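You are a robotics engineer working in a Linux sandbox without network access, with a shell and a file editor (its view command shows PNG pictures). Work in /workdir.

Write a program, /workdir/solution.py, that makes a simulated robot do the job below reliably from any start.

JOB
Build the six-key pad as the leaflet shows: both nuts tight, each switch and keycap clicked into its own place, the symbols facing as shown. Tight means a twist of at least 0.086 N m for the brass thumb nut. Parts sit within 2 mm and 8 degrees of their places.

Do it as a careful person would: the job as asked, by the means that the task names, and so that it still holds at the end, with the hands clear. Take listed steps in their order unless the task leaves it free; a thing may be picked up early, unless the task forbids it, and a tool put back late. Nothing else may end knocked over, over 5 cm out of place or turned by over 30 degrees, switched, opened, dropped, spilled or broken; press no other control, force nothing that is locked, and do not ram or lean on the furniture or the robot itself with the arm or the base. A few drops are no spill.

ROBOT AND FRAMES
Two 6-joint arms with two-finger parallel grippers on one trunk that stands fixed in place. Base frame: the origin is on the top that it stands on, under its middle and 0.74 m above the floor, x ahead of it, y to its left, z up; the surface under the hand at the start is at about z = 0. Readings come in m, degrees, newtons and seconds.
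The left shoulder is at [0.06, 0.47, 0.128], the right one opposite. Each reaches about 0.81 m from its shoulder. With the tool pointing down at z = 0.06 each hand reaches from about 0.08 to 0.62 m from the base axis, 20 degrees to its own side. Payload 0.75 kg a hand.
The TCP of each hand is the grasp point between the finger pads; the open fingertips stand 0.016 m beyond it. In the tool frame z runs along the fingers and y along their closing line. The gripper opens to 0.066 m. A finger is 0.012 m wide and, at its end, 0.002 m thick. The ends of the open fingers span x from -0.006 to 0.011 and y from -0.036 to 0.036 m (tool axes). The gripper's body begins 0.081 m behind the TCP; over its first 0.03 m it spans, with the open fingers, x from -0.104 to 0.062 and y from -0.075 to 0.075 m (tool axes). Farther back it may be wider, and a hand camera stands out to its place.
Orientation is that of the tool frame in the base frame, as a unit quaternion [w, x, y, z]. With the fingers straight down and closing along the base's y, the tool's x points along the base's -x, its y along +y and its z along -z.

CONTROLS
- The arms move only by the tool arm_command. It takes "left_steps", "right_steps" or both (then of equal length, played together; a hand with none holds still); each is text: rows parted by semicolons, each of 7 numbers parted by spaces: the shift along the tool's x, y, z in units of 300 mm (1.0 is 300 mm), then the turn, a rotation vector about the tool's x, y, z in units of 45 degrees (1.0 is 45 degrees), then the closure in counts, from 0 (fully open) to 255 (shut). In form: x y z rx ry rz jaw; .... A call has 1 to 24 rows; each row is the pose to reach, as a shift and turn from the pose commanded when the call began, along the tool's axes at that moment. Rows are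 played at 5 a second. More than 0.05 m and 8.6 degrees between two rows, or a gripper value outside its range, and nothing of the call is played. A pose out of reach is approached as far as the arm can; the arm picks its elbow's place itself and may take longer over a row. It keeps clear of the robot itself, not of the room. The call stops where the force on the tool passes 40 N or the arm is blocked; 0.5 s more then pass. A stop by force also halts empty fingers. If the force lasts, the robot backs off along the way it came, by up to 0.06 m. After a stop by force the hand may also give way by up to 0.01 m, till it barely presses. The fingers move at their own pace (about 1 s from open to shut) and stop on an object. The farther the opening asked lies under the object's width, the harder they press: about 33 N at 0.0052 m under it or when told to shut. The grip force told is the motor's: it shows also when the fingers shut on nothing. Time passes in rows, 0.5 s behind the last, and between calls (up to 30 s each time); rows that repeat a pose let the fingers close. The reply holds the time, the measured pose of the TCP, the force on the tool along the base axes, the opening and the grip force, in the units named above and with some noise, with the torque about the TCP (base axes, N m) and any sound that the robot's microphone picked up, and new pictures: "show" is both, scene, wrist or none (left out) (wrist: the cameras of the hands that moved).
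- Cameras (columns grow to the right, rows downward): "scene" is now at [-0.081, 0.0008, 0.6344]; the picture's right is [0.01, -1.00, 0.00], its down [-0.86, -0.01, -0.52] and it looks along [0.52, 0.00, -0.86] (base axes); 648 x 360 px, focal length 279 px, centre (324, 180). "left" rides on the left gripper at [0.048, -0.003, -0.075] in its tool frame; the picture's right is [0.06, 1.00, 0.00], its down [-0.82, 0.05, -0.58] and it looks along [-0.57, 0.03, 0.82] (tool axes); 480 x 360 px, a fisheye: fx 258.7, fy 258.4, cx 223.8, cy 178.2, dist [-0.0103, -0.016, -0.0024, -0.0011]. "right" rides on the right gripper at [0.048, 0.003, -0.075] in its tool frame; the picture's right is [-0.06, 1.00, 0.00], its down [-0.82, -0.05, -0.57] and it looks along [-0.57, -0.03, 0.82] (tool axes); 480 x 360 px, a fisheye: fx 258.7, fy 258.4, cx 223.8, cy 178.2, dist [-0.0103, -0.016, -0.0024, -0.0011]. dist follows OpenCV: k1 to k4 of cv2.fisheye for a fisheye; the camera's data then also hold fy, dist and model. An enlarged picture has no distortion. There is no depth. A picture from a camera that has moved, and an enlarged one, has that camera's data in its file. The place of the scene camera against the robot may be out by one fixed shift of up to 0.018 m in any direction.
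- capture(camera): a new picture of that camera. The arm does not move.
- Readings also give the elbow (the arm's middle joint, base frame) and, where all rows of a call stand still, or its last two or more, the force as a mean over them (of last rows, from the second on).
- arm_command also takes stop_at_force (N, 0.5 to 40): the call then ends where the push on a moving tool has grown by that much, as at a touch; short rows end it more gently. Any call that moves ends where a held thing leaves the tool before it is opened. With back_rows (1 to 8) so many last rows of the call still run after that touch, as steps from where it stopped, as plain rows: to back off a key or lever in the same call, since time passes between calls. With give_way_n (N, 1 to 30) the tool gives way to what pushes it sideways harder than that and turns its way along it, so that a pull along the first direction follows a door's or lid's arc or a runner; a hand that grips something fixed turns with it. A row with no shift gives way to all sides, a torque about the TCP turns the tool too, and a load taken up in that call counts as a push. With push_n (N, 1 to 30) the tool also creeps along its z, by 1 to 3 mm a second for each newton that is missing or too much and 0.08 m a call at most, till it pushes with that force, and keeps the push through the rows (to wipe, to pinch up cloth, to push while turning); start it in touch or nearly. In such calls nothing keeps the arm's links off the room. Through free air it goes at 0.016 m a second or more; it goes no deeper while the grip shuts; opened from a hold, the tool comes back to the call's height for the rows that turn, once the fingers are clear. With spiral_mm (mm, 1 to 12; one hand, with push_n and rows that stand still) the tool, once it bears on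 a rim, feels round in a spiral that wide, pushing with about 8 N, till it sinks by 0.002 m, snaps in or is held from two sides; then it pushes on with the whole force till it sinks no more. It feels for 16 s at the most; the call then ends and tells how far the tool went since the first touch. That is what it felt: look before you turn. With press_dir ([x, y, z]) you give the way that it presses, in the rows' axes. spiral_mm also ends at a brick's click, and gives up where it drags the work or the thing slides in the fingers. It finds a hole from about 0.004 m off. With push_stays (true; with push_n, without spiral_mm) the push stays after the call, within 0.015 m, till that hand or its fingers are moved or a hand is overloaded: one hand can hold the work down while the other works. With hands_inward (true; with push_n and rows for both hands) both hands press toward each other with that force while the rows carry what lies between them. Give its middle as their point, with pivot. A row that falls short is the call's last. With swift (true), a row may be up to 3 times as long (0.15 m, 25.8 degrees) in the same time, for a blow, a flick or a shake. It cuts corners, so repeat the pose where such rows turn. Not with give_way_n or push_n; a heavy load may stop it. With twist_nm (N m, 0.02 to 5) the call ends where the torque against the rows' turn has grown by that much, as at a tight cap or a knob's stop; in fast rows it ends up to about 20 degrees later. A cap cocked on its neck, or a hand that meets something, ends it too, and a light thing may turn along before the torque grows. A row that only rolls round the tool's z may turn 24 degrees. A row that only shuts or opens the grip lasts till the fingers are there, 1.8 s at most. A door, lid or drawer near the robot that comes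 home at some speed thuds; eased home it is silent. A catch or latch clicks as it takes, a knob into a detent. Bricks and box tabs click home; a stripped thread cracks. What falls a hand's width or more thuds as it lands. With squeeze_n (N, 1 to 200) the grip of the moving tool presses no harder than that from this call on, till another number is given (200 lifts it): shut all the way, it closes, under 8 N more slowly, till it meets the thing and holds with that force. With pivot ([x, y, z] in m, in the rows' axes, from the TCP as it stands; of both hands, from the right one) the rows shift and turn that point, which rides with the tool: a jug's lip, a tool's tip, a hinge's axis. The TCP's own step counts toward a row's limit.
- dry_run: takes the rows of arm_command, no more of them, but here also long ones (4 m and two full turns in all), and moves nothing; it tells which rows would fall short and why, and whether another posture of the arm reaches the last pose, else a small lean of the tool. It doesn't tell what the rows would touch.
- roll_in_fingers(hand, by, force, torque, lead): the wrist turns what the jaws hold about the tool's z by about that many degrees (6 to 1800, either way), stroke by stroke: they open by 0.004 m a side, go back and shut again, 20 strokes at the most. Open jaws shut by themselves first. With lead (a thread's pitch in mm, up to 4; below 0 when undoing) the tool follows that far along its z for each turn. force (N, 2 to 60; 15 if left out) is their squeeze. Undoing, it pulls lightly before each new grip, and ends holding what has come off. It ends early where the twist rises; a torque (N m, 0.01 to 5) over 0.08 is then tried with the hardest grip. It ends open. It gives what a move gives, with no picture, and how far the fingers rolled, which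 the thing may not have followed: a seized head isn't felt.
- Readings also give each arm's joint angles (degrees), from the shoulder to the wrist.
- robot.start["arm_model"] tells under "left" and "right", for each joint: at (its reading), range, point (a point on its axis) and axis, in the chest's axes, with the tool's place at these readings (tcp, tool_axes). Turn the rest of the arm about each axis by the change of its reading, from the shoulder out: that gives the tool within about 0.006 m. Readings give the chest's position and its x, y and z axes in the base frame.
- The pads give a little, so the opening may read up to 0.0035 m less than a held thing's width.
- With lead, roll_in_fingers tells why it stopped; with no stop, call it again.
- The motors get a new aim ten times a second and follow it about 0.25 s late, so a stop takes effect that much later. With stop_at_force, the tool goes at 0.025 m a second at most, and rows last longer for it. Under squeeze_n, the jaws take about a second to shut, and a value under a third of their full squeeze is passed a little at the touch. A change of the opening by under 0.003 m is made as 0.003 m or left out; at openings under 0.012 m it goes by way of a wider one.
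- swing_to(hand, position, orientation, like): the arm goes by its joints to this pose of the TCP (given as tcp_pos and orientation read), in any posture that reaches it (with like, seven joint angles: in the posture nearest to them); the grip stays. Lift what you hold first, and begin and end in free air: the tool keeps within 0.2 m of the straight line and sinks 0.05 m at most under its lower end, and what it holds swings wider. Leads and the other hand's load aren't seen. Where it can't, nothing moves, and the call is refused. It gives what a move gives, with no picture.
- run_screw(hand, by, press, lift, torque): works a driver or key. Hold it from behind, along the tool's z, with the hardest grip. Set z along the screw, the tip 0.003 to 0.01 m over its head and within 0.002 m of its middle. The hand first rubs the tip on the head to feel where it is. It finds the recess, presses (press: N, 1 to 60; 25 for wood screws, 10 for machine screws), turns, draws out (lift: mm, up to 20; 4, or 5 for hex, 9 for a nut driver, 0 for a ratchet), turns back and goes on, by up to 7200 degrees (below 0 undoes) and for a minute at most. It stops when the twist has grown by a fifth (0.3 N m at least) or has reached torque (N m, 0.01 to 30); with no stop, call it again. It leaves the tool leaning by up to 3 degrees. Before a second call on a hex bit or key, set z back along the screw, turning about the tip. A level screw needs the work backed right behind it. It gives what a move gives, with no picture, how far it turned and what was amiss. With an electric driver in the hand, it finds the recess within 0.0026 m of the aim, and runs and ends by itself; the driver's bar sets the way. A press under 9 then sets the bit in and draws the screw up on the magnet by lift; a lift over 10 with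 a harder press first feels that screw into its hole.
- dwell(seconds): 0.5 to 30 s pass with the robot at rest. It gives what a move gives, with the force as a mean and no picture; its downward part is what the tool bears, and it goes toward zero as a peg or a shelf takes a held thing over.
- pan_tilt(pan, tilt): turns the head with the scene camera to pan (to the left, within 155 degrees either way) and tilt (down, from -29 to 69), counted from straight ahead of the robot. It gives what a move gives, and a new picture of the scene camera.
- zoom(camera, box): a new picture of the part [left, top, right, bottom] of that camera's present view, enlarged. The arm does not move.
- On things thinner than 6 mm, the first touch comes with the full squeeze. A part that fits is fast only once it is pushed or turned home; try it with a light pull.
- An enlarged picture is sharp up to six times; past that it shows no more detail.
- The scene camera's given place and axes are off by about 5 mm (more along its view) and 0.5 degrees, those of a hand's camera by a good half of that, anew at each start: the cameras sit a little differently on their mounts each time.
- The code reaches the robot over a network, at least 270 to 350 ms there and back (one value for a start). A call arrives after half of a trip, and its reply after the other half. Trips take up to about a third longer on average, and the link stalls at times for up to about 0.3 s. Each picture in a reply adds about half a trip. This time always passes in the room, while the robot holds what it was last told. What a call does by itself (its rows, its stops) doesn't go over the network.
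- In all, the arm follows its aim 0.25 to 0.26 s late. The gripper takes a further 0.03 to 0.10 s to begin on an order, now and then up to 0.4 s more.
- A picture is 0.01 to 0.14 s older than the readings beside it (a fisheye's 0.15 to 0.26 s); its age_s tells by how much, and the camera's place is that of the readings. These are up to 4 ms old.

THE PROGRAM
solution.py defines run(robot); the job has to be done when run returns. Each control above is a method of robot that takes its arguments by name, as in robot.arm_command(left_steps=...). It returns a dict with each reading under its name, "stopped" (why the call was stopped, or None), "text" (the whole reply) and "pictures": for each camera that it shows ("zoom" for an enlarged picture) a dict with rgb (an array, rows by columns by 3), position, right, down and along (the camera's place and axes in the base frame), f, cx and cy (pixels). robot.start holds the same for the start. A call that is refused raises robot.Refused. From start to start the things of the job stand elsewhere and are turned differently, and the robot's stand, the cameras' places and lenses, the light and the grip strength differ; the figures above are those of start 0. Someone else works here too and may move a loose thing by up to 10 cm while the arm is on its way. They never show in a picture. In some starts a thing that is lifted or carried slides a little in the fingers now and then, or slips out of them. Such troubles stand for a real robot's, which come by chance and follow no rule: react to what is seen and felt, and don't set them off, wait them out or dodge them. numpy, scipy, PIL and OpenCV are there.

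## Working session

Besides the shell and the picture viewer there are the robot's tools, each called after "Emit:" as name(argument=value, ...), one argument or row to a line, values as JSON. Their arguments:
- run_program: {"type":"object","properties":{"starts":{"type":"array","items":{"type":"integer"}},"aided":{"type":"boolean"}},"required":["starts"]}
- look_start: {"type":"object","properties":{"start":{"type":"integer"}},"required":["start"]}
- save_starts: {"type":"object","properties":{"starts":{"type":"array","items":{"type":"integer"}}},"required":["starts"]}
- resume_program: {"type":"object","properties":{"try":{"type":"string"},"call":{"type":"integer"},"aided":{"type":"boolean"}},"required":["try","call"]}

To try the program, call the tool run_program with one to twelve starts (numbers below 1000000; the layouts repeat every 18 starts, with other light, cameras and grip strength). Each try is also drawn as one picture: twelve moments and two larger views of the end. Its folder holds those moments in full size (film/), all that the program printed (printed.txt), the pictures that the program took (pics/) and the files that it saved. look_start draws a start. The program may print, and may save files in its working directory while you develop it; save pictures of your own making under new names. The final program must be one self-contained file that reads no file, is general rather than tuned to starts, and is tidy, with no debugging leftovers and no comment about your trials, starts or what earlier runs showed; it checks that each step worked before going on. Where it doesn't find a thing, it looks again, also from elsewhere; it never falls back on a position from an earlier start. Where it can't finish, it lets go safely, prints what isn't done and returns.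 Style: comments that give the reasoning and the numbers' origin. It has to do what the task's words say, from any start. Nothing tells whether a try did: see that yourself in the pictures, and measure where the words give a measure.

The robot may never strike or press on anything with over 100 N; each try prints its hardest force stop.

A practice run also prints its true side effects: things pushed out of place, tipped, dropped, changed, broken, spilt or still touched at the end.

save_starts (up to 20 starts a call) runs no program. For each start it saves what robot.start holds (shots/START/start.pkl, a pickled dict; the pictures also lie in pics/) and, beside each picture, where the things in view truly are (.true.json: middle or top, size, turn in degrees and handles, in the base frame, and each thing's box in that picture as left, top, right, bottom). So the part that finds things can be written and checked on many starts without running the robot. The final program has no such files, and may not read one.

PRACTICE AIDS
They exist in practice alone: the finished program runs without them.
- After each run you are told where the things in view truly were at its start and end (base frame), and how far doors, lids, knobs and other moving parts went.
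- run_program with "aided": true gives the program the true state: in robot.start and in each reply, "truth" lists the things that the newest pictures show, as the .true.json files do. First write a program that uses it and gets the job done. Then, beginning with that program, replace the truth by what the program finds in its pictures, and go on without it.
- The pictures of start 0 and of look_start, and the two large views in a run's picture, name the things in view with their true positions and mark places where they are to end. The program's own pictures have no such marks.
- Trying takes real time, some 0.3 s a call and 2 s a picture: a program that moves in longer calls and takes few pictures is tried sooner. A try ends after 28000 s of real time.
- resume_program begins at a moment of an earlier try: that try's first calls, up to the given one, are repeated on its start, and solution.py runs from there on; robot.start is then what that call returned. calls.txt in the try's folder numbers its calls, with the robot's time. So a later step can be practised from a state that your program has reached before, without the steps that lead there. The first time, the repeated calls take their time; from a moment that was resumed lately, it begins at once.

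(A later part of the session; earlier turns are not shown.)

Emit:
run_program(
  starts=[105,107,104,111,102,113,100,101,106,114,117,108],
  aided=true,
)

```text
start 105: the program ran to its end; ended at 884 s after 632 calls; force stops 0; side effects: none; picture: runs/036_start105/film.png
truly, at the start (base frame, m): keypad base middle [0.265, 0.011, 0.016], turned -88.0 degrees; keypad circuit board middle [0.36, 0.226, 0.016], turned -91.0 degrees; switch plate middle [0.348, -0.218, 0.017], turned -89.0 degrees; brass thumb nut middle [0.435, -0.025, 0.006], turned 0.0 degrees; brass thumb nut middle [0.355, -0.023, 0.006], turned 155.0 degrees; red key switch middle [0.169, 0.346, 0.008], turned -101.0 degrees; yellow key switch middle [0.19, 0.146, 0.008], turned -99.0 degrees; blue key switch middle [0.341, 0.387, 0.008], turned 75.0 degrees; brown key switch middle [0.179, -0.024, 0.008], turned 49.0 degrees; green key switch middle [0.371, 0.08, 0.008], turned 54.0 degrees; purple key switch middle [0.416, 0.201, 0.008], turned -38.0 degrees; white keycap middle [0.225, -0.154, 0.006], turned 2.0 degrees; teal keycap middle [0.17, -0.273, 0.006], turned -116.0 degrees; grey keycap middle [0.207, -0.227, 0.006], turned -130.0 degrees; orange keycap middle [0.388, -0.095, 0.006], turned -50.0 degrees; black keycap middle [0.132, 0.075, 0.006], turned 134.0 degrees
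truly, at the end (base frame, m): keypad base middle [0.265, 0.011, 0.016], turned -88.0 degrees; keypad circuit board middle [0.275, 0.011, 0.022], turned -89.0 degrees; switch plate middle [0.265, 0.011, 0.024], turned -88.0 degrees; brass thumb nut middle [0.435, -0.025, 0.006], turned 0.0 degrees; brass thumb nut middle [0.355, -0.023, 0.006], turned 155.0 degrees; red key switch middle [0.169, 0.346, 0.008], turned -101.0 degrees; yellow key switch middle [0.19, 0.146, 0.008], turned -99.0 degrees; blue key switch middle [0.341, 0.387, 0.008], turned 75.0 degrees; brown key switch middle [0.179, -0.024, 0.008], turned 49.0 degrees; green key switch middle [0.371, 0.08, 0.008], turned 54.0 degrees; purple key switch middle [0.416, 0.201, 0.008], turned -38.0 degrees; white keycap middle [0.225, -0.154, 0.006], turned 2.0 degrees; teal keycap middle [0.17, -0.273, 0.006], turned -116.0 degrees; grey keycap middle [0.207, -0.227, 0.006], turned -130.0 degrees; orange keycap middle [0.388, -0.095, 0.006], turned -50.0 degrees; black keycap middle [0.132, 0.075, 0.006], turned 134.0 degrees
n 105
182s The circuit board: stopped in row 4 (left hand): the held thing left the tool; the commanded pose is now the measured one.
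344s The switch plate: it is not home.
427s The switch plate: it is not home.
537s The switch plate: it is not home.
629s The switch plate: it is not home.
710s The switch plate: it is not home.
785s The switch plate: it is not home.
866s The switch plate: it is not home.
875s gave up the switch plate cannot be fitted
sim 875 s, real 1301 s, cpu 112 s, calls 631

start 107: the program ran to its end; ended at 907 s after 549 calls; force stops 0; side effects: none; picture: runs/036_start107/film.png
truly, at the start (base frame, m): keypad base middle [0.294, -0.076, 0.016], turned -83.0 degrees; keypad circuit board middle [0.367, 0.155, 0.016], turned -90.0 degrees; switch plate middle [0.376, -0.325, 0.017], turned -96.0 degrees; brass thumb nut middle [0.209, -0.096, 0.006], turned 59.0 degrees; brass thumb nut middle [0.152, -0.271, 0.006], turned 170.0 degrees; red key switch middle [0.438, -0.03, 0.008], turned -152.0 degrees; yellow key switch middle [0.426, 0.242, 0.008], turned -19.0 degrees; blue key switch middle [0.457, 0.17, 0.008], turned 165.0 degrees; brown key switch middle [0.421, 0.068, 0.008], turned 169.0 degrees; green key switch middle [0.308, 0.063, 0.008], turned 35.0 degrees; purple key switch middle [0.416, -0.08, 0.008], turned -10.0 degrees; white keycap middle [0.194, -0.139, 0.006], turned 54.0 degrees; teal keycap middle [0.17, -0.202, 0.006], turned -18.0 degrees; grey keycap middle [0.214, -0.219, 0.006], turned -28.0 degrees; orange keycap middle [0.381, -0.001, 0.006], turned 67.0 degrees; black keycap middle [0.447, -0.339, 0.006], turned -39.0 degrees
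truly, at the end (base frame, m): keypad base middle [0.294, -0.076, 0.016], turned -83.0 degrees; keypad circuit board middle [0.302, -0.075, 0.021], turned -83.0 degrees; switch plate middle [0.294, -0.077, 0.023], turned -83.0 degrees; brass thumb nut middle [0.185, -0.018, 0.006], turned 93.0 degrees; brass thumb nut middle [0.152, -0.271, 0.006], turned 170.0 degrees; red key switch middle [0.438, -0.03, 0.008], turned -152.0 degrees; yellow key switch middle [0.426, 0.242, 0.008], turned -19.0 degrees; blue key switch middle [0.457, 0.17, 0.008], turned 165.0 degrees; brown key switch middle [0.421, 0.068, 0.008], turned 169.0 degrees; green key switch middle [0.308, 0.063, 0.008], turned 35.0 degrees; purple key switch middle [0.416, -0.08, 0.008], turned -10.0 degrees; white keycap middle [0.194, -0.139, 0.006], turned 54.0 degrees; teal keycap middle [0.17, -0.202, 0.006], turned -18.0 degrees; grey keycap middle [0.214, -0.219, 0.006], turned -28.0 degrees; orange keycap middle [0.381, -0.001, 0.006], turned 67.0 degrees; black keycap middle [0.447, -0.339, 0.006], turned -39.0 degrees
n 107
330s The left thumb nut: the pad does not show around its seat.
416s The left thumb nut: the pad does not show around its seat.
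503s The left thumb nut: the pad does not show around its seat.
588s The left thumb nut: the pad does not show around its seat.
686s The left thumb nut: the pad does not show around its seat.
775s The left thumb nut: the pad does not show around its seat.
862s The left thumb nut: the pad does not show around its seat.
899s gave up the left thumb nut cannot be fitted
sim 899 s, real 1296 s, cpu 172 s, calls 548

start 104: the program ran to its end; ended at 1363 s after 853 calls; force stops 0; side effects: none; picture: runs/036_start104/film.png
truly, at the start (base frame, m): keypad base middle [0.28, -0.069, 0.016], turned 4.0 degrees; keypad circuit board middle [0.362, 0.144, 0.016], turned -95.0 degrees; switch plate middle [0.39, -0.278, 0.013], turned -102.0 degrees; brass thumb nut middle [0.41, -0.086, 0.006], turned 136.0 degrees; brass thumb nut middle [0.199, -0.162, 0.006], turned 96.0 degrees; red key switch middle [0.113, 0.166, 0.008], turned -47.0 degrees; yellow key switch middle [0.199, 0.271, 0.008], turned 149.0 degrees; blue key switch middle [0.11, 0.079, 0.008], turned -88.0 degrees; brown key switch middle [0.11, 0.016, 0.008], turned -169.0 degrees; green key switch middle [0.465, 0.297, 0.008], turned -88.0 degrees; purple key switch middle [0.251, 0.088, 0.008], turned -7.0 degrees; white keycap middle [0.119, -0.242, 0.006], turned 161.0 degrees; teal keycap middle [0.166, 0.006, 0.006], turned 81.0 degrees; grey keycap middle [0.422, 0.063, 0.006], turned -16.0 degrees; orange keycap middle [0.277, -0.383, 0.006], turned 79.0 degrees; black keycap middle [0.269, -0.306, 0.006], turned -56.0 degrees
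truly, at the end (base frame, m): keypad base middle [0.279, -0.071, 0.016], turned 5.0 degrees; keypad circuit board middle [0.278, -0.062, 0.021], turned 5.0 degrees; switch plate middle [0.279, -0.071, 0.023], turned -175.0 degrees; brass thumb nut middle [0.205, -0.077, 0.032], turned -51.0 degrees; brass thumb nut middle [0.354, -0.065, 0.032], turned -170.0 degrees; red key switch middle [0.231, -0.075, 0.027], turned 5.0 degrees; yellow key switch middle [0.199, 0.271, 0.008], turned 149.0 degrees; blue key switch middle [0.11, 0.079, 0.008], turned -88.0 degrees; brown key switch middle [0.11, 0.016, 0.008], turned -169.0 degrees; green key switch middle [0.465, 0.297, 0.008], turned -88.0 degrees; purple key switch middle [0.251, 0.088, 0.008], turned -7.0 degrees; white keycap middle [0.119, -0.242, 0.006], turned 161.0 degrees; teal keycap middle [0.166, 0.006, 0.006], turned 81.0 degrees; grey keycap middle [0.422, 0.063, 0.006], turned -16.0 degrees; orange keycap middle [0.277, -0.383, 0.006], turned 79.0 degrees; black keycap middle [0.269, -0.306, 0.006], turned -56.0 degrees
n 104
193s The circuit board: the pad does not show around its seat.
1283s The red switch: it is not home.
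1341s The red switch: it is not home.
stopped early; mounted 4
sim 1362 s, real 2404 s, cpu 126 s, calls 852

start 111: the program ran to its end; ended at 1351 s after 875 calls; force stops 0; side effects: none; picture: runs/036_start111/film.png
truly, at the start (base frame, m): keypad base middle [0.258, -0.043, 0.016], turned -87.0 degrees; keypad circuit board middle [0.428, 0.202, 0.004], turned -74.0 degrees; switch plate middle [0.366, -0.273, 0.017], turned -99.0 degrees; brass thumb nut middle [0.368, 0.032, 0.006], turned -26.0 degrees; brass thumb nut middle [0.147, -0.058, 0.006], turned -70.0 degrees; red key switch middle [0.101, 0.086, 0.008], turned -51.0 degrees; yellow key switch middle [0.291, 0.297, 0.008], turned 61.0 degrees; blue key switch middle [0.165, -0.149, 0.008], turned -128.0 degrees; brown key switch middle [0.177, 0.332, 0.008], turned -108.0 degrees; green key switch middle [0.09, 0.138, 0.008], turned 26.0 degrees; purple key switch middle [0.429, -0.052, 0.008], turned 106.0 degrees; white keycap middle [0.404, -0.099, 0.006], turned 12.0 degrees; teal keycap middle [0.129, -0.353, 0.006], turned -56.0 degrees; grey keycap middle [0.298, -0.342, 0.006], turned 158.0 degrees; orange keycap middle [0.301, -0.207, 0.006], turned -108.0 degrees; black keycap middle [0.175, -0.009, 0.006], turned 133.0 degrees
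truly, at the end (base frame, m): keypad base middle [0.259, -0.046, 0.016], turned -88.0 degrees; keypad circuit board middle [0.268, -0.046, 0.021], turned -88.0 degrees; switch plate middle [0.259, -0.046, 0.023], turned -88.0 degrees; brass thumb nut middle [0.256, 0.029, 0.032], turned 107.0 degrees; brass thumb nut middle [0.261, -0.121, 0.032], turned 57.0 degrees; red key switch middle [0.143, 0.08, 0.009], turned 150.0 degrees; yellow key switch middle [0.291, 0.297, 0.008], turned 61.0 degrees; blue key switch middle [0.165, -0.149, 0.008], turned -128.0 degrees; brown key switch middle [0.177, 0.332, 0.008], turned -108.0 degrees; green key switch middle [0.09, 0.138, 0.008], turned 26.0 degrees; purple key switch middle [0.429, -0.052, 0.008], turned 106.0 degrees; white keycap middle [0.404, -0.099, 0.006], turned 12.0 degrees; teal keycap middle [0.129, -0.353, 0.006], turned -56.0 degrees; grey keycap middle [0.298, -0.342, 0.006], turned 158.0 degrees; orange keycap middle [0.301, -0.207, 0.006], turned -108.0 degrees; black keycap middle [0.175, -0.009, 0.006], turned 133.0 degrees
n 111
176s The circuit board: stopped in row 1 (left hand): the held thing left the tool; the commanded pose is now the measured one.
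314s The switch plate: stopped in row 4 (right hand): the held thing left the tool; the commanded pose is now the measured one.
stopped early; mounted 4
sim 1350 s, real 2175 s, cpu 114 s, calls 874

start 102: the program ran to its end; ended at 1265 s after 796 calls; force stops 0; side effects: none; picture: runs/036_start102/film.png
truly, at the start (base frame, m): keypad base middle [0.177, 0.006, 0.016], turned -175.0 degrees; keypad circuit board middle [0.366, 0.277, 0.016], turned -76.0 degrees; switch plate middle [0.36, -0.222, 0.017], turned -89.0 degrees; brass thumb nut middle [0.307, -0.022, 0.006], turned 119.0 degrees; brass thumb nut middle [0.147, 0.151, 0.006], turned 54.0 degrees; red key switch middle [0.133, 0.364, 0.008], turned -118.0 degrees; yellow key switch middle [0.119, 0.311, 0.008], turned 156.0 degrees; blue key switch middle [0.389, 0.091, 0.008], turned 24.0 degrees; brown key switch middle [0.23, 0.136, 0.008], turned 80.0 degrees; green key switch middle [0.152, 0.114, 0.008], turned 96.0 degrees; purple key switch middle [0.348, 0.13, 0.008], turned -68.0 degrees; white keycap middle [0.368, -0.085, 0.006], turned 38.0 degrees; teal keycap middle [0.201, -0.217, 0.006], turned -85.0 degrees; grey keycap middle [0.427, -0.066, 0.006], turned 117.0 degrees; orange keycap middle [0.144, -0.212, 0.006], turned -60.0 degrees; black keycap middle [0.162, -0.15, 0.006], turned -17.0 degrees
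truly, at the end (base frame, m): keypad base middle [0.176, 0.004, 0.016], turned -177.0 degrees; keypad circuit board middle [0.177, -0.005, 0.021], turned -177.0 degrees; switch plate middle [0.176, 0.004, 0.023], turned -177.0 degrees; brass thumb nut middle [0.06, -0.099, 0.006], turned 157.0 degrees; brass thumb nut middle [0.251, 0.008, 0.032], turned -126.0 degrees; red key switch middle [0.133, 0.364, 0.008], turned -118.0 degrees; yellow key switch middle [0.119, 0.311, 0.008], turned 156.0 degrees; blue key switch middle [0.389, 0.091, 0.008], turned 24.0 degrees; brown key switch middle [0.23, 0.136, 0.008], turned 80.0 degrees; green key switch middle [0.152, 0.114, 0.008], turned 96.0 degrees; purple key switch middle [0.348, 0.13, 0.008], turned -68.0 degrees; white keycap middle [0.368, -0.085, 0.006], turned 38.0 degrees; teal keycap middle [0.201, -0.217, 0.006], turned -85.0 degrees; grey keycap middle [0.427, -0.066, 0.006], turned 117.0 degrees; orange keycap middle [0.144, -0.212, 0.006], turned -60.0 degrees; black keycap middle [0.162, -0.15, 0.006], turned -17.0 degrees
n 102
780s The right thumb nut: the pad does not show around its seat.
853s The right thumb nut: the pad does not show around its seat.
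930s The right thumb nut: the pad does not show around its seat.
1001s The right thumb nut: the pad does not show around its seat.
1075s The right thumb nut: the pad does not show around its seat.
1151s The right thumb nut: the pad does not show around its seat.
1223s The right thumb nut: the pad does not show around its seat.
1256s gave up the right thumb nut cannot be fitted
sim 1256 s, real 2072 s, cpu 181 s, calls 795

start 113: the program ran to its end; ended at 1080 s after 604 calls; force stops 0; side effects: none; picture: runs/036_start113/film.png
truly, at the start (base frame, m): keypad base middle [0.193, -0.103, 0.016], turned 78.0 degrees; keypad circuit board middle [0.305, 0.072, 0.014], turned -88.0 degrees; switch plate middle [0.27, -0.358, 0.01], turned -95.0 degrees; brass thumb nut middle [0.365, -0.364, 0.006], turned -49.0 degrees; brass thumb nut middle [0.393, -0.114, 0.006], turned 65.0 degrees; red key switch middle [0.044, -0.064, 0.008], turned -175.0 degrees; yellow key switch middle [0.125, 0.254, 0.008], turned 11.0 degrees; blue key switch middle [0.247, 0.26, 0.008], turned -157.0 degrees; brown key switch middle [0.09, 0.08, 0.008], turned -118.0 degrees; green key switch middle [0.398, 0.127, 0.008], turned -128.0 degrees; purple key switch middle [0.401, 0.029, 0.008], turned -90.0 degrees; white keycap middle [0.034, -0.144, 0.006], turned -179.0 degrees; teal keycap middle [0.089, 0.013, 0.006], turned -73.0 degrees; grey keycap middle [0.254, -0.231, 0.006], turned -100.0 degrees; orange keycap middle [0.077, -0.156, 0.006], turned -31.0 degrees; black keycap middle [0.354, -0.085, 0.006], turned -163.0 degrees
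truly, at the end (base frame, m): keypad base middle [0.192, -0.105, 0.016], turned 79.0 degrees; keypad circuit board middle [0.183, -0.104, 0.021], turned 78.0 degrees; switch plate middle [0.193, -0.105, 0.023], turned -102.0 degrees; brass thumb nut middle [0.177, -0.178, 0.032], turned 161.0 degrees; brass thumb nut middle [0.207, -0.031, 0.032], turned -126.0 degrees; red key switch middle [0.044, -0.064, 0.008], turned -175.0 degrees; yellow key switch middle [0.125, 0.254, 0.008], turned 11.0 degrees; blue key switch middle [0.247, 0.26, 0.008], turned -157.0 degrees; brown key switch middle [0.09, 0.08, 0.008], turned -118.0 degrees; green key switch middle [0.398, 0.127, 0.008], turned -128.0 degrees; purple key switch middle [0.401, 0.029, 0.008], turned -90.0 degrees; white keycap middle [0.034, -0.144, 0.006], turned -179.0 degrees; teal keycap middle [0.089, 0.013, 0.006], turned -73.0 degrees; grey keycap middle [0.254, -0.231, 0.006], turned -100.0 degrees; orange keycap middle [0.077, -0.156, 0.006], turned -31.0 degrees; black keycap middle [0.354, -0.085, 0.006], turned -163.0 degrees
n 113
  return _methods._mean(a, axis=axis, dtype=dtype,
  ret = um.true_divide(
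1016s The red switch: it is not where it was last seen.
1040s The red switch: it is not where it was last seen.
1063s The red switch: it is not where it was last seen.
1072s gave up the red switch cannot be fitted
sim 1072 s, real 1940 s, cpu 106 s, calls 603

start 100: the program ran to its end; ended at 1352 s after 918 calls; force stops 0; side effects: none; picture: runs/036_start100/film.png
truly, at the start (base frame, m): keypad base middle [0.308, 0.095, 0.016], turned -90.0 degrees; keypad circuit board middle [0.367, 0.305, 0.016], turned -90.0 degrees; switch plate middle [0.402, -0.097, 0.003], turned -85.0 degrees; brass thumb nut middle [0.384, 0.106, 0.006], turned 49.0 degrees; brass thumb nut middle [0.419, 0.19, 0.006], turned -56.0 degrees; red key switch middle [0.119, 0.34, 0.008], turned 75.0 degrees; yellow key switch middle [0.305, 0.261, 0.008], turned -94.0 degrees; blue key switch middle [0.224, 0.023, 0.008], turned -158.0 degrees; brown key switch middle [0.101, 0.073, 0.008], turned 113.0 degrees; green key switch middle [0.039, 0.155, 0.008], turned -86.0 degrees; purple key switch middle [0.179, 0.414, 0.008], turned 82.0 degrees; white keycap middle [0.322, -0.048, 0.006], turned 170.0 degrees; teal keycap middle [0.269, -0.132, 0.006], turned 174.0 degrees; grey keycap middle [0.361, -0.284, 0.006], turned -32.0 degrees; orange keycap middle [0.042, -0.145, 0.006], turned 21.0 degrees; black keycap middle [0.178, -0.117, 0.006], turned -114.0 degrees
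truly, at the end (base frame, m): keypad base middle [0.307, 0.095, 0.016], turned -90.0 degrees; keypad circuit board middle [0.316, 0.096, 0.021], turned -90.0 degrees; switch plate middle [0.307, 0.096, 0.023], turned 90.0 degrees; brass thumb nut middle [0.384, 0.106, 0.006], turned 49.0 degrees; brass thumb nut middle [0.419, 0.19, 0.006], turned -56.0 degrees; red key switch middle [0.119, 0.34, 0.008], turned 75.0 degrees; blue key switch middle [0.307, 0.106, 0.027], turned 90.0 degrees; brown key switch middle [0.307, 0.086, 0.027], turned 90.0 degrees; white keycap middle [0.322, -0.048, 0.006], turned 170.0 degrees; teal keycap middle [0.269, -0.132, 0.006], turned 174.0 degrees; grey keycap middle [0.361, -0.284, 0.006], turned -32.0 degrees; orange keycap middle [0.042, -0.145, 0.006], turned 21.0 degrees; black keycap middle [0.178, -0.117, 0.006], turned -114.0 degrees; pink keycap middle [0.469, 0.065, 0.006], turned 71.0 degrees
n 100
555s The blue switch: it is not home.
612s The blue switch: it is not home.
794s The brown switch: it is not home.
854s The brown switch: it is not home.
1112s The green switch: it is not home.
1168s The green switch: it is not home.
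1233s The purple switch: the fingers do not get round it.
1298s The purple switch: the fingers do not get round it.
stopped early; mounted 2
sim 1351 s, real 2157 s, cpu 141 s, calls 917

start 101: the program ran to its end; ended at 1351 s after 835 calls; force stops 0; side effects: wj pad cap5 is still touched; picture: runs/036_start101/film.png
truly, at the start (base frame, m): keypad base middle [0.295, 0.007, 0.016], turned -113.0 degrees; keypad circuit board middle [0.352, 0.29, 0.014], turned -97.0 degrees; switch plate middle [0.428, -0.2, 0.003], turned -102.0 degrees; brass thumb nut middle [0.428, -0.03, 0.006], turned 93.0 degrees; brass thumb nut middle [0.141, 0.179, 0.006], turned 35.0 degrees; red key switch middle [0.185, 0.335, 0.008], turned -174.0 degrees; yellow key switch middle [0.337, 0.166, 0.008], turned 180.0 degrees; blue key switch middle [0.124, 0.267, 0.008], turned -176.0 degrees; brown key switch middle [0.025, 0.252, 0.008], turned 135.0 degrees; green key switch middle [0.416, 0.119, 0.008], turned -100.0 degrees; purple key switch middle [0.154, 0.102, 0.008], turned -33.0 degrees; white keycap middle [0.184, -0.268, 0.006], turned 67.0 degrees; teal keycap middle [0.248, -0.272, 0.006], turned 32.0 degrees; grey keycap middle [0.165, -0.21, 0.006], turned -41.0 degrees; orange keycap middle [0.182, 0.026, 0.006], turned -13.0 degrees; black keycap middle [0.182, -0.123, 0.006], turned 119.0 degrees
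truly, at the end (base frame, m): keypad base middle [0.295, 0.008, 0.016], turned -113.0 degrees; keypad circuit board middle [0.303, 0.004, 0.021], turned -113.0 degrees; switch plate middle [0.295, 0.008, 0.023], turned -113.0 degrees; brass thumb nut middle [0.428, -0.03, 0.006], turned 93.0 degrees; brass thumb nut middle [0.141, 0.179, 0.006], turned 35.0 degrees; red key switch middle [0.185, 0.335, 0.008], turned -174.0 degrees; green key switch middle [0.283, -0.018, 0.027], turned -113.0 degrees; purple key switch middle [0.276, -0.036, 0.027], turned 67.0 degrees; white keycap middle [0.184, -0.268, 0.006], turned 67.0 degrees; teal keycap middle [0.306, 0.034, 0.037], turned -112.0 degrees; grey keycap middle [0.298, 0.017, 0.037], turned -113.0 degrees; orange keycap middle [0.291, -0.001, 0.037], turned -23.0 degrees; black keycap middle [0.283, -0.018, 0.037], turned 67.0 degrees; pink keycap middle [0.441, 0.045, 0.027], turned -53.0 degrees; leaflet middle [0.59, 0.106, 0.133], turned -88.0 degrees
n 101
stopped early; mounted 11
sim 1350 s, real 2193 s, cpu 135 s, calls 834

start 106: the program ran to its end; ended at 1352 s after 822 calls; force stops 0; side effects: wj pad switch0 is still touched; picture: runs/036_start106/film.png
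truly, at the start (base frame, m): keypad base middle [0.298, -0.034, 0.016], turned -93.0 degrees; keypad circuit board middle [0.368, 0.225, 0.016], turned -85.0 degrees; switch plate middle [0.308, -0.288, 0.003], turned -84.0 degrees; brass thumb nut middle [0.398, -0.104, 0.006], turned -26.0 degrees; brass thumb nut middle [0.167, 0.054, 0.006], turned 82.0 degrees; red key switch middle [0.104, -0.06, 0.008], turned -46.0 degrees; yellow key switch middle [0.38, 0.021, 0.008], turned -125.0 degrees; blue key switch middle [0.125, 0.257, 0.008], turned 45.0 degrees; brown key switch middle [0.417, 0.097, 0.008], turned -48.0 degrees; green key switch middle [0.452, 0.153, 0.008], turned -54.0 degrees; purple key switch middle [0.376, -0.063, 0.008], turned -149.0 degrees; white keycap middle [0.197, -0.267, 0.006], turned -106.0 degrees; teal keycap middle [0.223, -0.053, 0.006], turned -124.0 degrees; grey keycap middle [0.24, -0.211, 0.006], turned -27.0 degrees; orange keycap middle [0.428, -0.009, 0.006], turned -72.0 degrees; black keycap middle [0.435, -0.113, 0.006], turned 88.0 degrees
truly, at the end (base frame, m): keypad base middle [0.298, -0.034, 0.016], turned -93.0 degrees; keypad circuit board middle [0.306, -0.035, 0.021], turned -93.0 degrees; switch plate middle [0.297, -0.035, 0.023], turned -93.0 degrees; brass thumb nut middle [0.398, -0.104, 0.006], turned -26.0 degrees; brass thumb nut middle [0.167, 0.054, 0.006], turned 82.0 degrees; red key switch middle [0.115, -0.084, 0.033], turned 31.0 degrees; yellow key switch middle [0.38, 0.021, 0.008], turned -125.0 degrees; blue key switch middle [0.298, -0.025, 0.027], turned -93.0 degrees; brown key switch middle [0.158, -0.014, 0.009], turned 150.0 degrees; green key switch middle [0.296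, -0.063, 0.027], turned -93.0 degrees; purple key switch middle [0.295, -0.082, 0.027], turned -93.0 degrees; white keycap middle [0.197, -0.267, 0.006], turned -106.0 degrees; teal keycap middle [0.223, -0.053, 0.006], turned -124.0 degrees; grey keycap middle [0.298, -0.025, 0.037], turned -93.0 degrees; orange keycap middle [0.428, -0.009, 0.006], turned -72.0 degrees; black keycap middle [0.296, -0.063, 0.037], turned 87.0 degrees
n 106
588s The brown switch: it does not show between the fingers.
644s The brown switch: it does not show between the fingers.
912s The black keycap: it does not show between the fingers.
stopped early; mounted 8
sim 1351 s, real 1983 s, cpu 181 s, calls 821

start 114: the program ran to its end; ended at 1352 s after 890 calls; force stops 0; side effects: wj pad switch3 is still touched; picture: runs/036_start114/film.png
truly, at the start (base frame, m): keypad base middle [0.312, 0.134, 0.016], turned 14.0 degrees; keypad circuit board middle [0.36, 0.318, 0.016], turned -90.0 degrees; switch plate middle [0.315, -0.192, 0.003], turned -87.0 degrees; brass thumb nut middle [0.247, 0.026, 0.006], turned -158.0 degrees; brass thumb nut middle [0.119, 0.175, 0.006], turned -67.0 degrees; red key switch middle [0.252, -0.098, 0.008], turned 130.0 degrees; yellow key switch middle [0.109, 0.317, 0.008], turned -101.0 degrees; brown key switch middle [0.414, 0.004, 0.008], turned -58.0 degrees; green key switch middle [0.051, 0.107, 0.008], turned -139.0 degrees; purple key switch middle [0.163, 0.3, 0.008], turned -128.0 degrees; white keycap middle [0.178, 0.053, 0.006], turned -162.0 degrees; teal keycap middle [0.259, -0.143, 0.006], turned -127.0 degrees; grey keycap middle [0.31, -0.008, 0.006], turned -22.0 degrees; orange keycap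 middle [0.138, -0.191, 0.006], turned 65.0 degrees; black keycap middle [0.197, 0.012, 0.006], turned -29.0 degrees; pink keycap middle [0.424, -0.122, 0.006], turned 152.0 degrees
truly, at the end (base frame, m): keypad base middle [0.312, 0.134, 0.016], turned 14.0 degrees; keypad circuit board middle [0.31, 0.143, 0.021], turned 14.0 degrees; switch plate middle [0.312, 0.134, 0.023], turned 14.0 degrees; brass thumb nut middle [0.247, 0.026, 0.006], turned -158.0 degrees; brass thumb nut middle [0.119, 0.175, 0.006], turned -67.0 degrees; blue key switch middle [0.303, 0.132, 0.027], turned -166.0 degrees; brown key switch middle [0.323, 0.03, 0.029], turned -150.0 degrees; green key switch middle [0.051, 0.107, 0.008], turned -139.0 degrees; purple key switch middle [0.163, 0.3, 0.008], turned -128.0 degrees; white keycap middle [0.266, 0.123, 0.037], turned 14.0 degrees; teal keycap middle [0.163, 0.099, 0.006], turned -150.0 degrees; grey keycap middle [0.303, 0.132, 0.037], turned 14.0 degrees; orange keycap middle [0.138, -0.191, 0.006], turned 65.0 degrees; black keycap middle [0.197, 0.012, 0.006], turned -29.0 degrees; pink keycap middle [0.424, -0.122, 0.006], turned 152.0 degrees; leaflet middle [0.606, 0.114, 0.133], turned -85.0 degrees
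n 114
550s The white keycap: it does not show between the fingers.
944s The teal keycap: it does not go in.
1002s The teal keycap: a straight move leaves the arm's reach.
stopped early; mounted 7
sim 1351 s, real 2083 s, cpu 134 s, calls 889

start 117: the program ran to its end; ended at 1005 s after 671 calls; force stops 0; side effects: none; picture: runs/036_start117/film.png
truly, at the start (base frame, m): keypad base middle [0.273, 0.075, 0.016], turned -90.0 degrees; keypad circuit board middle [0.332, 0.358, 0.016], turned -84.0 degrees; switch plate middle [0.378, -0.169, 0.017], turned -90.0 degrees; brass thumb nut middle [0.173, 0.361, 0.006], turned -132.0 degrees; brass thumb nut middle [0.234, -0.163, 0.006], turned 49.0 degrees; red key switch middle [0.133, 0.119, 0.008], turned 160.0 degrees; yellow key switch middle [0.175, 0.151, 0.008], turned 61.0 degrees; blue key switch middle [0.423, 0.143, 0.008], turned 112.0 degrees; brown key switch middle [0.141, 0.198, 0.008], turned 156.0 degrees; green key switch middle [0.346, 0.171, 0.008], turned 172.0 degrees; purple key switch middle [0.097, 0.202, 0.008], turned 115.0 degrees; white keycap middle [0.193, -0.125, 0.006], turned 93.0 degrees; teal keycap middle [0.376, 0.032, 0.006], turned 149.0 degrees; grey keycap middle [0.163, -0.251, 0.006], turned 140.0 degrees; orange keycap middle [0.439, 0.043, 0.006], turned -175.0 degrees; black keycap middle [0.189, -0.074, 0.006], turned 109.0 degrees
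truly, at the end (base frame, m): keypad base middle [0.273, 0.075, 0.016], turned -90.0 degrees; keypad circuit board middle [0.282, 0.075, 0.021], turned -90.0 degrees; switch plate middle [0.273, 0.075, 0.023], turned -90.0 degrees; brass thumb nut middle [0.173, 0.361, 0.006], turned -132.0 degrees; brass thumb nut middle [0.234, -0.163, 0.006], turned 49.0 degrees; red key switch middle [0.133, 0.119, 0.008], turned 160.0 degrees; yellow key switch middle [0.175, 0.151, 0.008], turned 61.0 degrees; blue key switch middle [0.423, 0.143, 0.008], turned 112.0 degrees; brown key switch middle [0.273, 0.065, 0.027], turned 90.0 degrees; purple key switch middle [0.208, 0.105, 0.008], turned -53.0 degrees; white keycap middle [0.193, -0.125, 0.006], turned 93.0 degrees; teal keycap middle [0.376, 0.032, 0.006], turned 149.0 degrees; grey keycap middle [0.163, -0.251, 0.006], turned 140.0 degrees; orange keycap middle [0.273, 0.065, 0.037], turned -179.0 degrees; black keycap middle [0.273, 0.046, 0.037], turned 90.0 degrees; pink keycap middle [0.219, -0.233, 0.006], turned 41.0 degrees
n 117
156s The circuit board: it does not show between the fingers.
759s The black keycap: it does not show between the fingers.
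836s The black keycap: it does not show between the fingers.
982s The purple switch: stopped in row 8 (left hand): the held thing left the tool; the commanded pose is now the measured one.
  return _methods._mean(a, axis=axis, dtype=dtype,
  ret = um.true_divide(
~~~~~~~~~~~^^
  File "/workdir/dev/trial.py", line 45, in f
    try: r=orig(*a,**k)
           ~~~~^^^^^^^^
  File "/workdir/src/k_job.py", line 78, in survey
    find_missing(view, room, tumbled)
    ~~~~~~~~~~~~^^^^^^^^^^^^^^^^^^^^^
  File "/workdir/src/f_survey.py", line 230, in find_missing
    find_pieces(view, room, pieces, tumbled)
    ~~~~~~~~~~~^^^^^^^^^^^^^^^^^^^^^^^^^^^^^
  File "/workdir/src/f_survey.py", line 155, in find_pieces
    for i, k in zip(*linear_sum_assignment(costs)):
                     ~~~~~~~~~~~~~~~~~~~~~^^^^^^^
ValueError: matrix contains invalid numeric entries

sim 993 s, real 1615 s, cpu 127 s, calls 670

start 108: the program ran to its end; ended at 1352 s after 874 calls; force stops 0; side effects: wj pad cap3 is still touched; picture: runs/036_start108/film.png
truly, at the start (base frame, m): keypad base middle [0.255, 0.117, 0.016], turned -2.0 degrees; keypad circuit board middle [0.367, 0.305, 0.016], turned -90.0 degrees; switch plate middle [0.341, -0.168, 0.017], turned -98.0 degrees; brass thumb nut middle [0.205, -0.152, 0.006], turned -167.0 degrees; brass thumb nut middle [0.115, 0.179, 0.006], turned -179.0 degrees; red key switch middle [0.386, 0.179, 0.008], turned -36.0 degrees; yellow key switch middle [0.187, 0.365, 0.008], turned -5.0 degrees; blue key switch middle [0.472, 0.347, 0.008], turned -100.0 degrees; brown key switch middle [0.275, -0.035, 0.008], turned 92.0 degrees; green key switch middle [0.24, 0.401, 0.008], turned -135.0 degrees; purple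 key switch middle [-0.005, 0.238, 0.008], turned 104.0 degrees; white keycap middle [0.186, -0.079, 0.006], turned 136.0 degrees; teal keycap middle [0.405, 0.011, 0.006], turned -164.0 degrees; grey keycap middle [0.414, -0.266, 0.006], turned 2.0 degrees; orange keycap middle [0.419, 0.049, 0.006], turned -13.0 degrees; black keycap middle [0.402, -0.055, 0.006], turned -96.0 degrees
truly, at the end (base frame, m): keypad base middle [0.255, 0.117, 0.016], turned -2.0 degrees; keypad circuit board middle [0.256, 0.126, 0.021], turned -2.0 degrees; switch plate middle [0.255, 0.117, 0.023], turned -2.0 degrees; brass thumb nut middle [0.205, -0.152, 0.006], turned -167.0 degrees; brass thumb nut middle [0.115, 0.179, 0.006], turned -179.0 degrees; red key switch middle [0.208, 0.119, 0.027], turned 178.0 degrees; brown key switch middle [0.265, 0.117, 0.027], turned 178.0 degrees; green key switch middle [0.24, 0.401, 0.008], turned -135.0 degrees; purple key switch middle [-0.005, 0.238, 0.008], turned 104.0 degrees; white keycap middle [0.208, 0.119, 0.037], turned -1.0 degrees; teal keycap middle [0.227, 0.118, 0.037], turned -92.0 degrees; grey keycap middle [0.246, 0.118, 0.037], turned -2.0 degrees; orange keycap middle [0.271, 0.117, 0.04], turned -1.0 degrees; black keycap middle [0.402, -0.055, 0.006], turned -96.0 degrees; leaflet middle [0.583, -0.004, 0.133], turned -98.0 degrees
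n 108
stopped early; mounted 9
sim 1351 s, real 2181 s, cpu 136 s, calls 873
```

```bash
cd /workdir; ls; wc -l src/*.py
```

```text
dev
mont.py
pics
runs
shots
solution.py
src
start0
    95 src/a_geometry.py
   263 src/b_shapes.py
   220 src/c_vision.py
    70 src/d_arm.py
   197 src/e_things.py
   300 src/f_survey.py
   328 src/g_hand.py
   203 src/h_plan.py
   168 src/i_sight.py
   213 src/j_skills.py
   236 src/k_job.py
  2293 total
```

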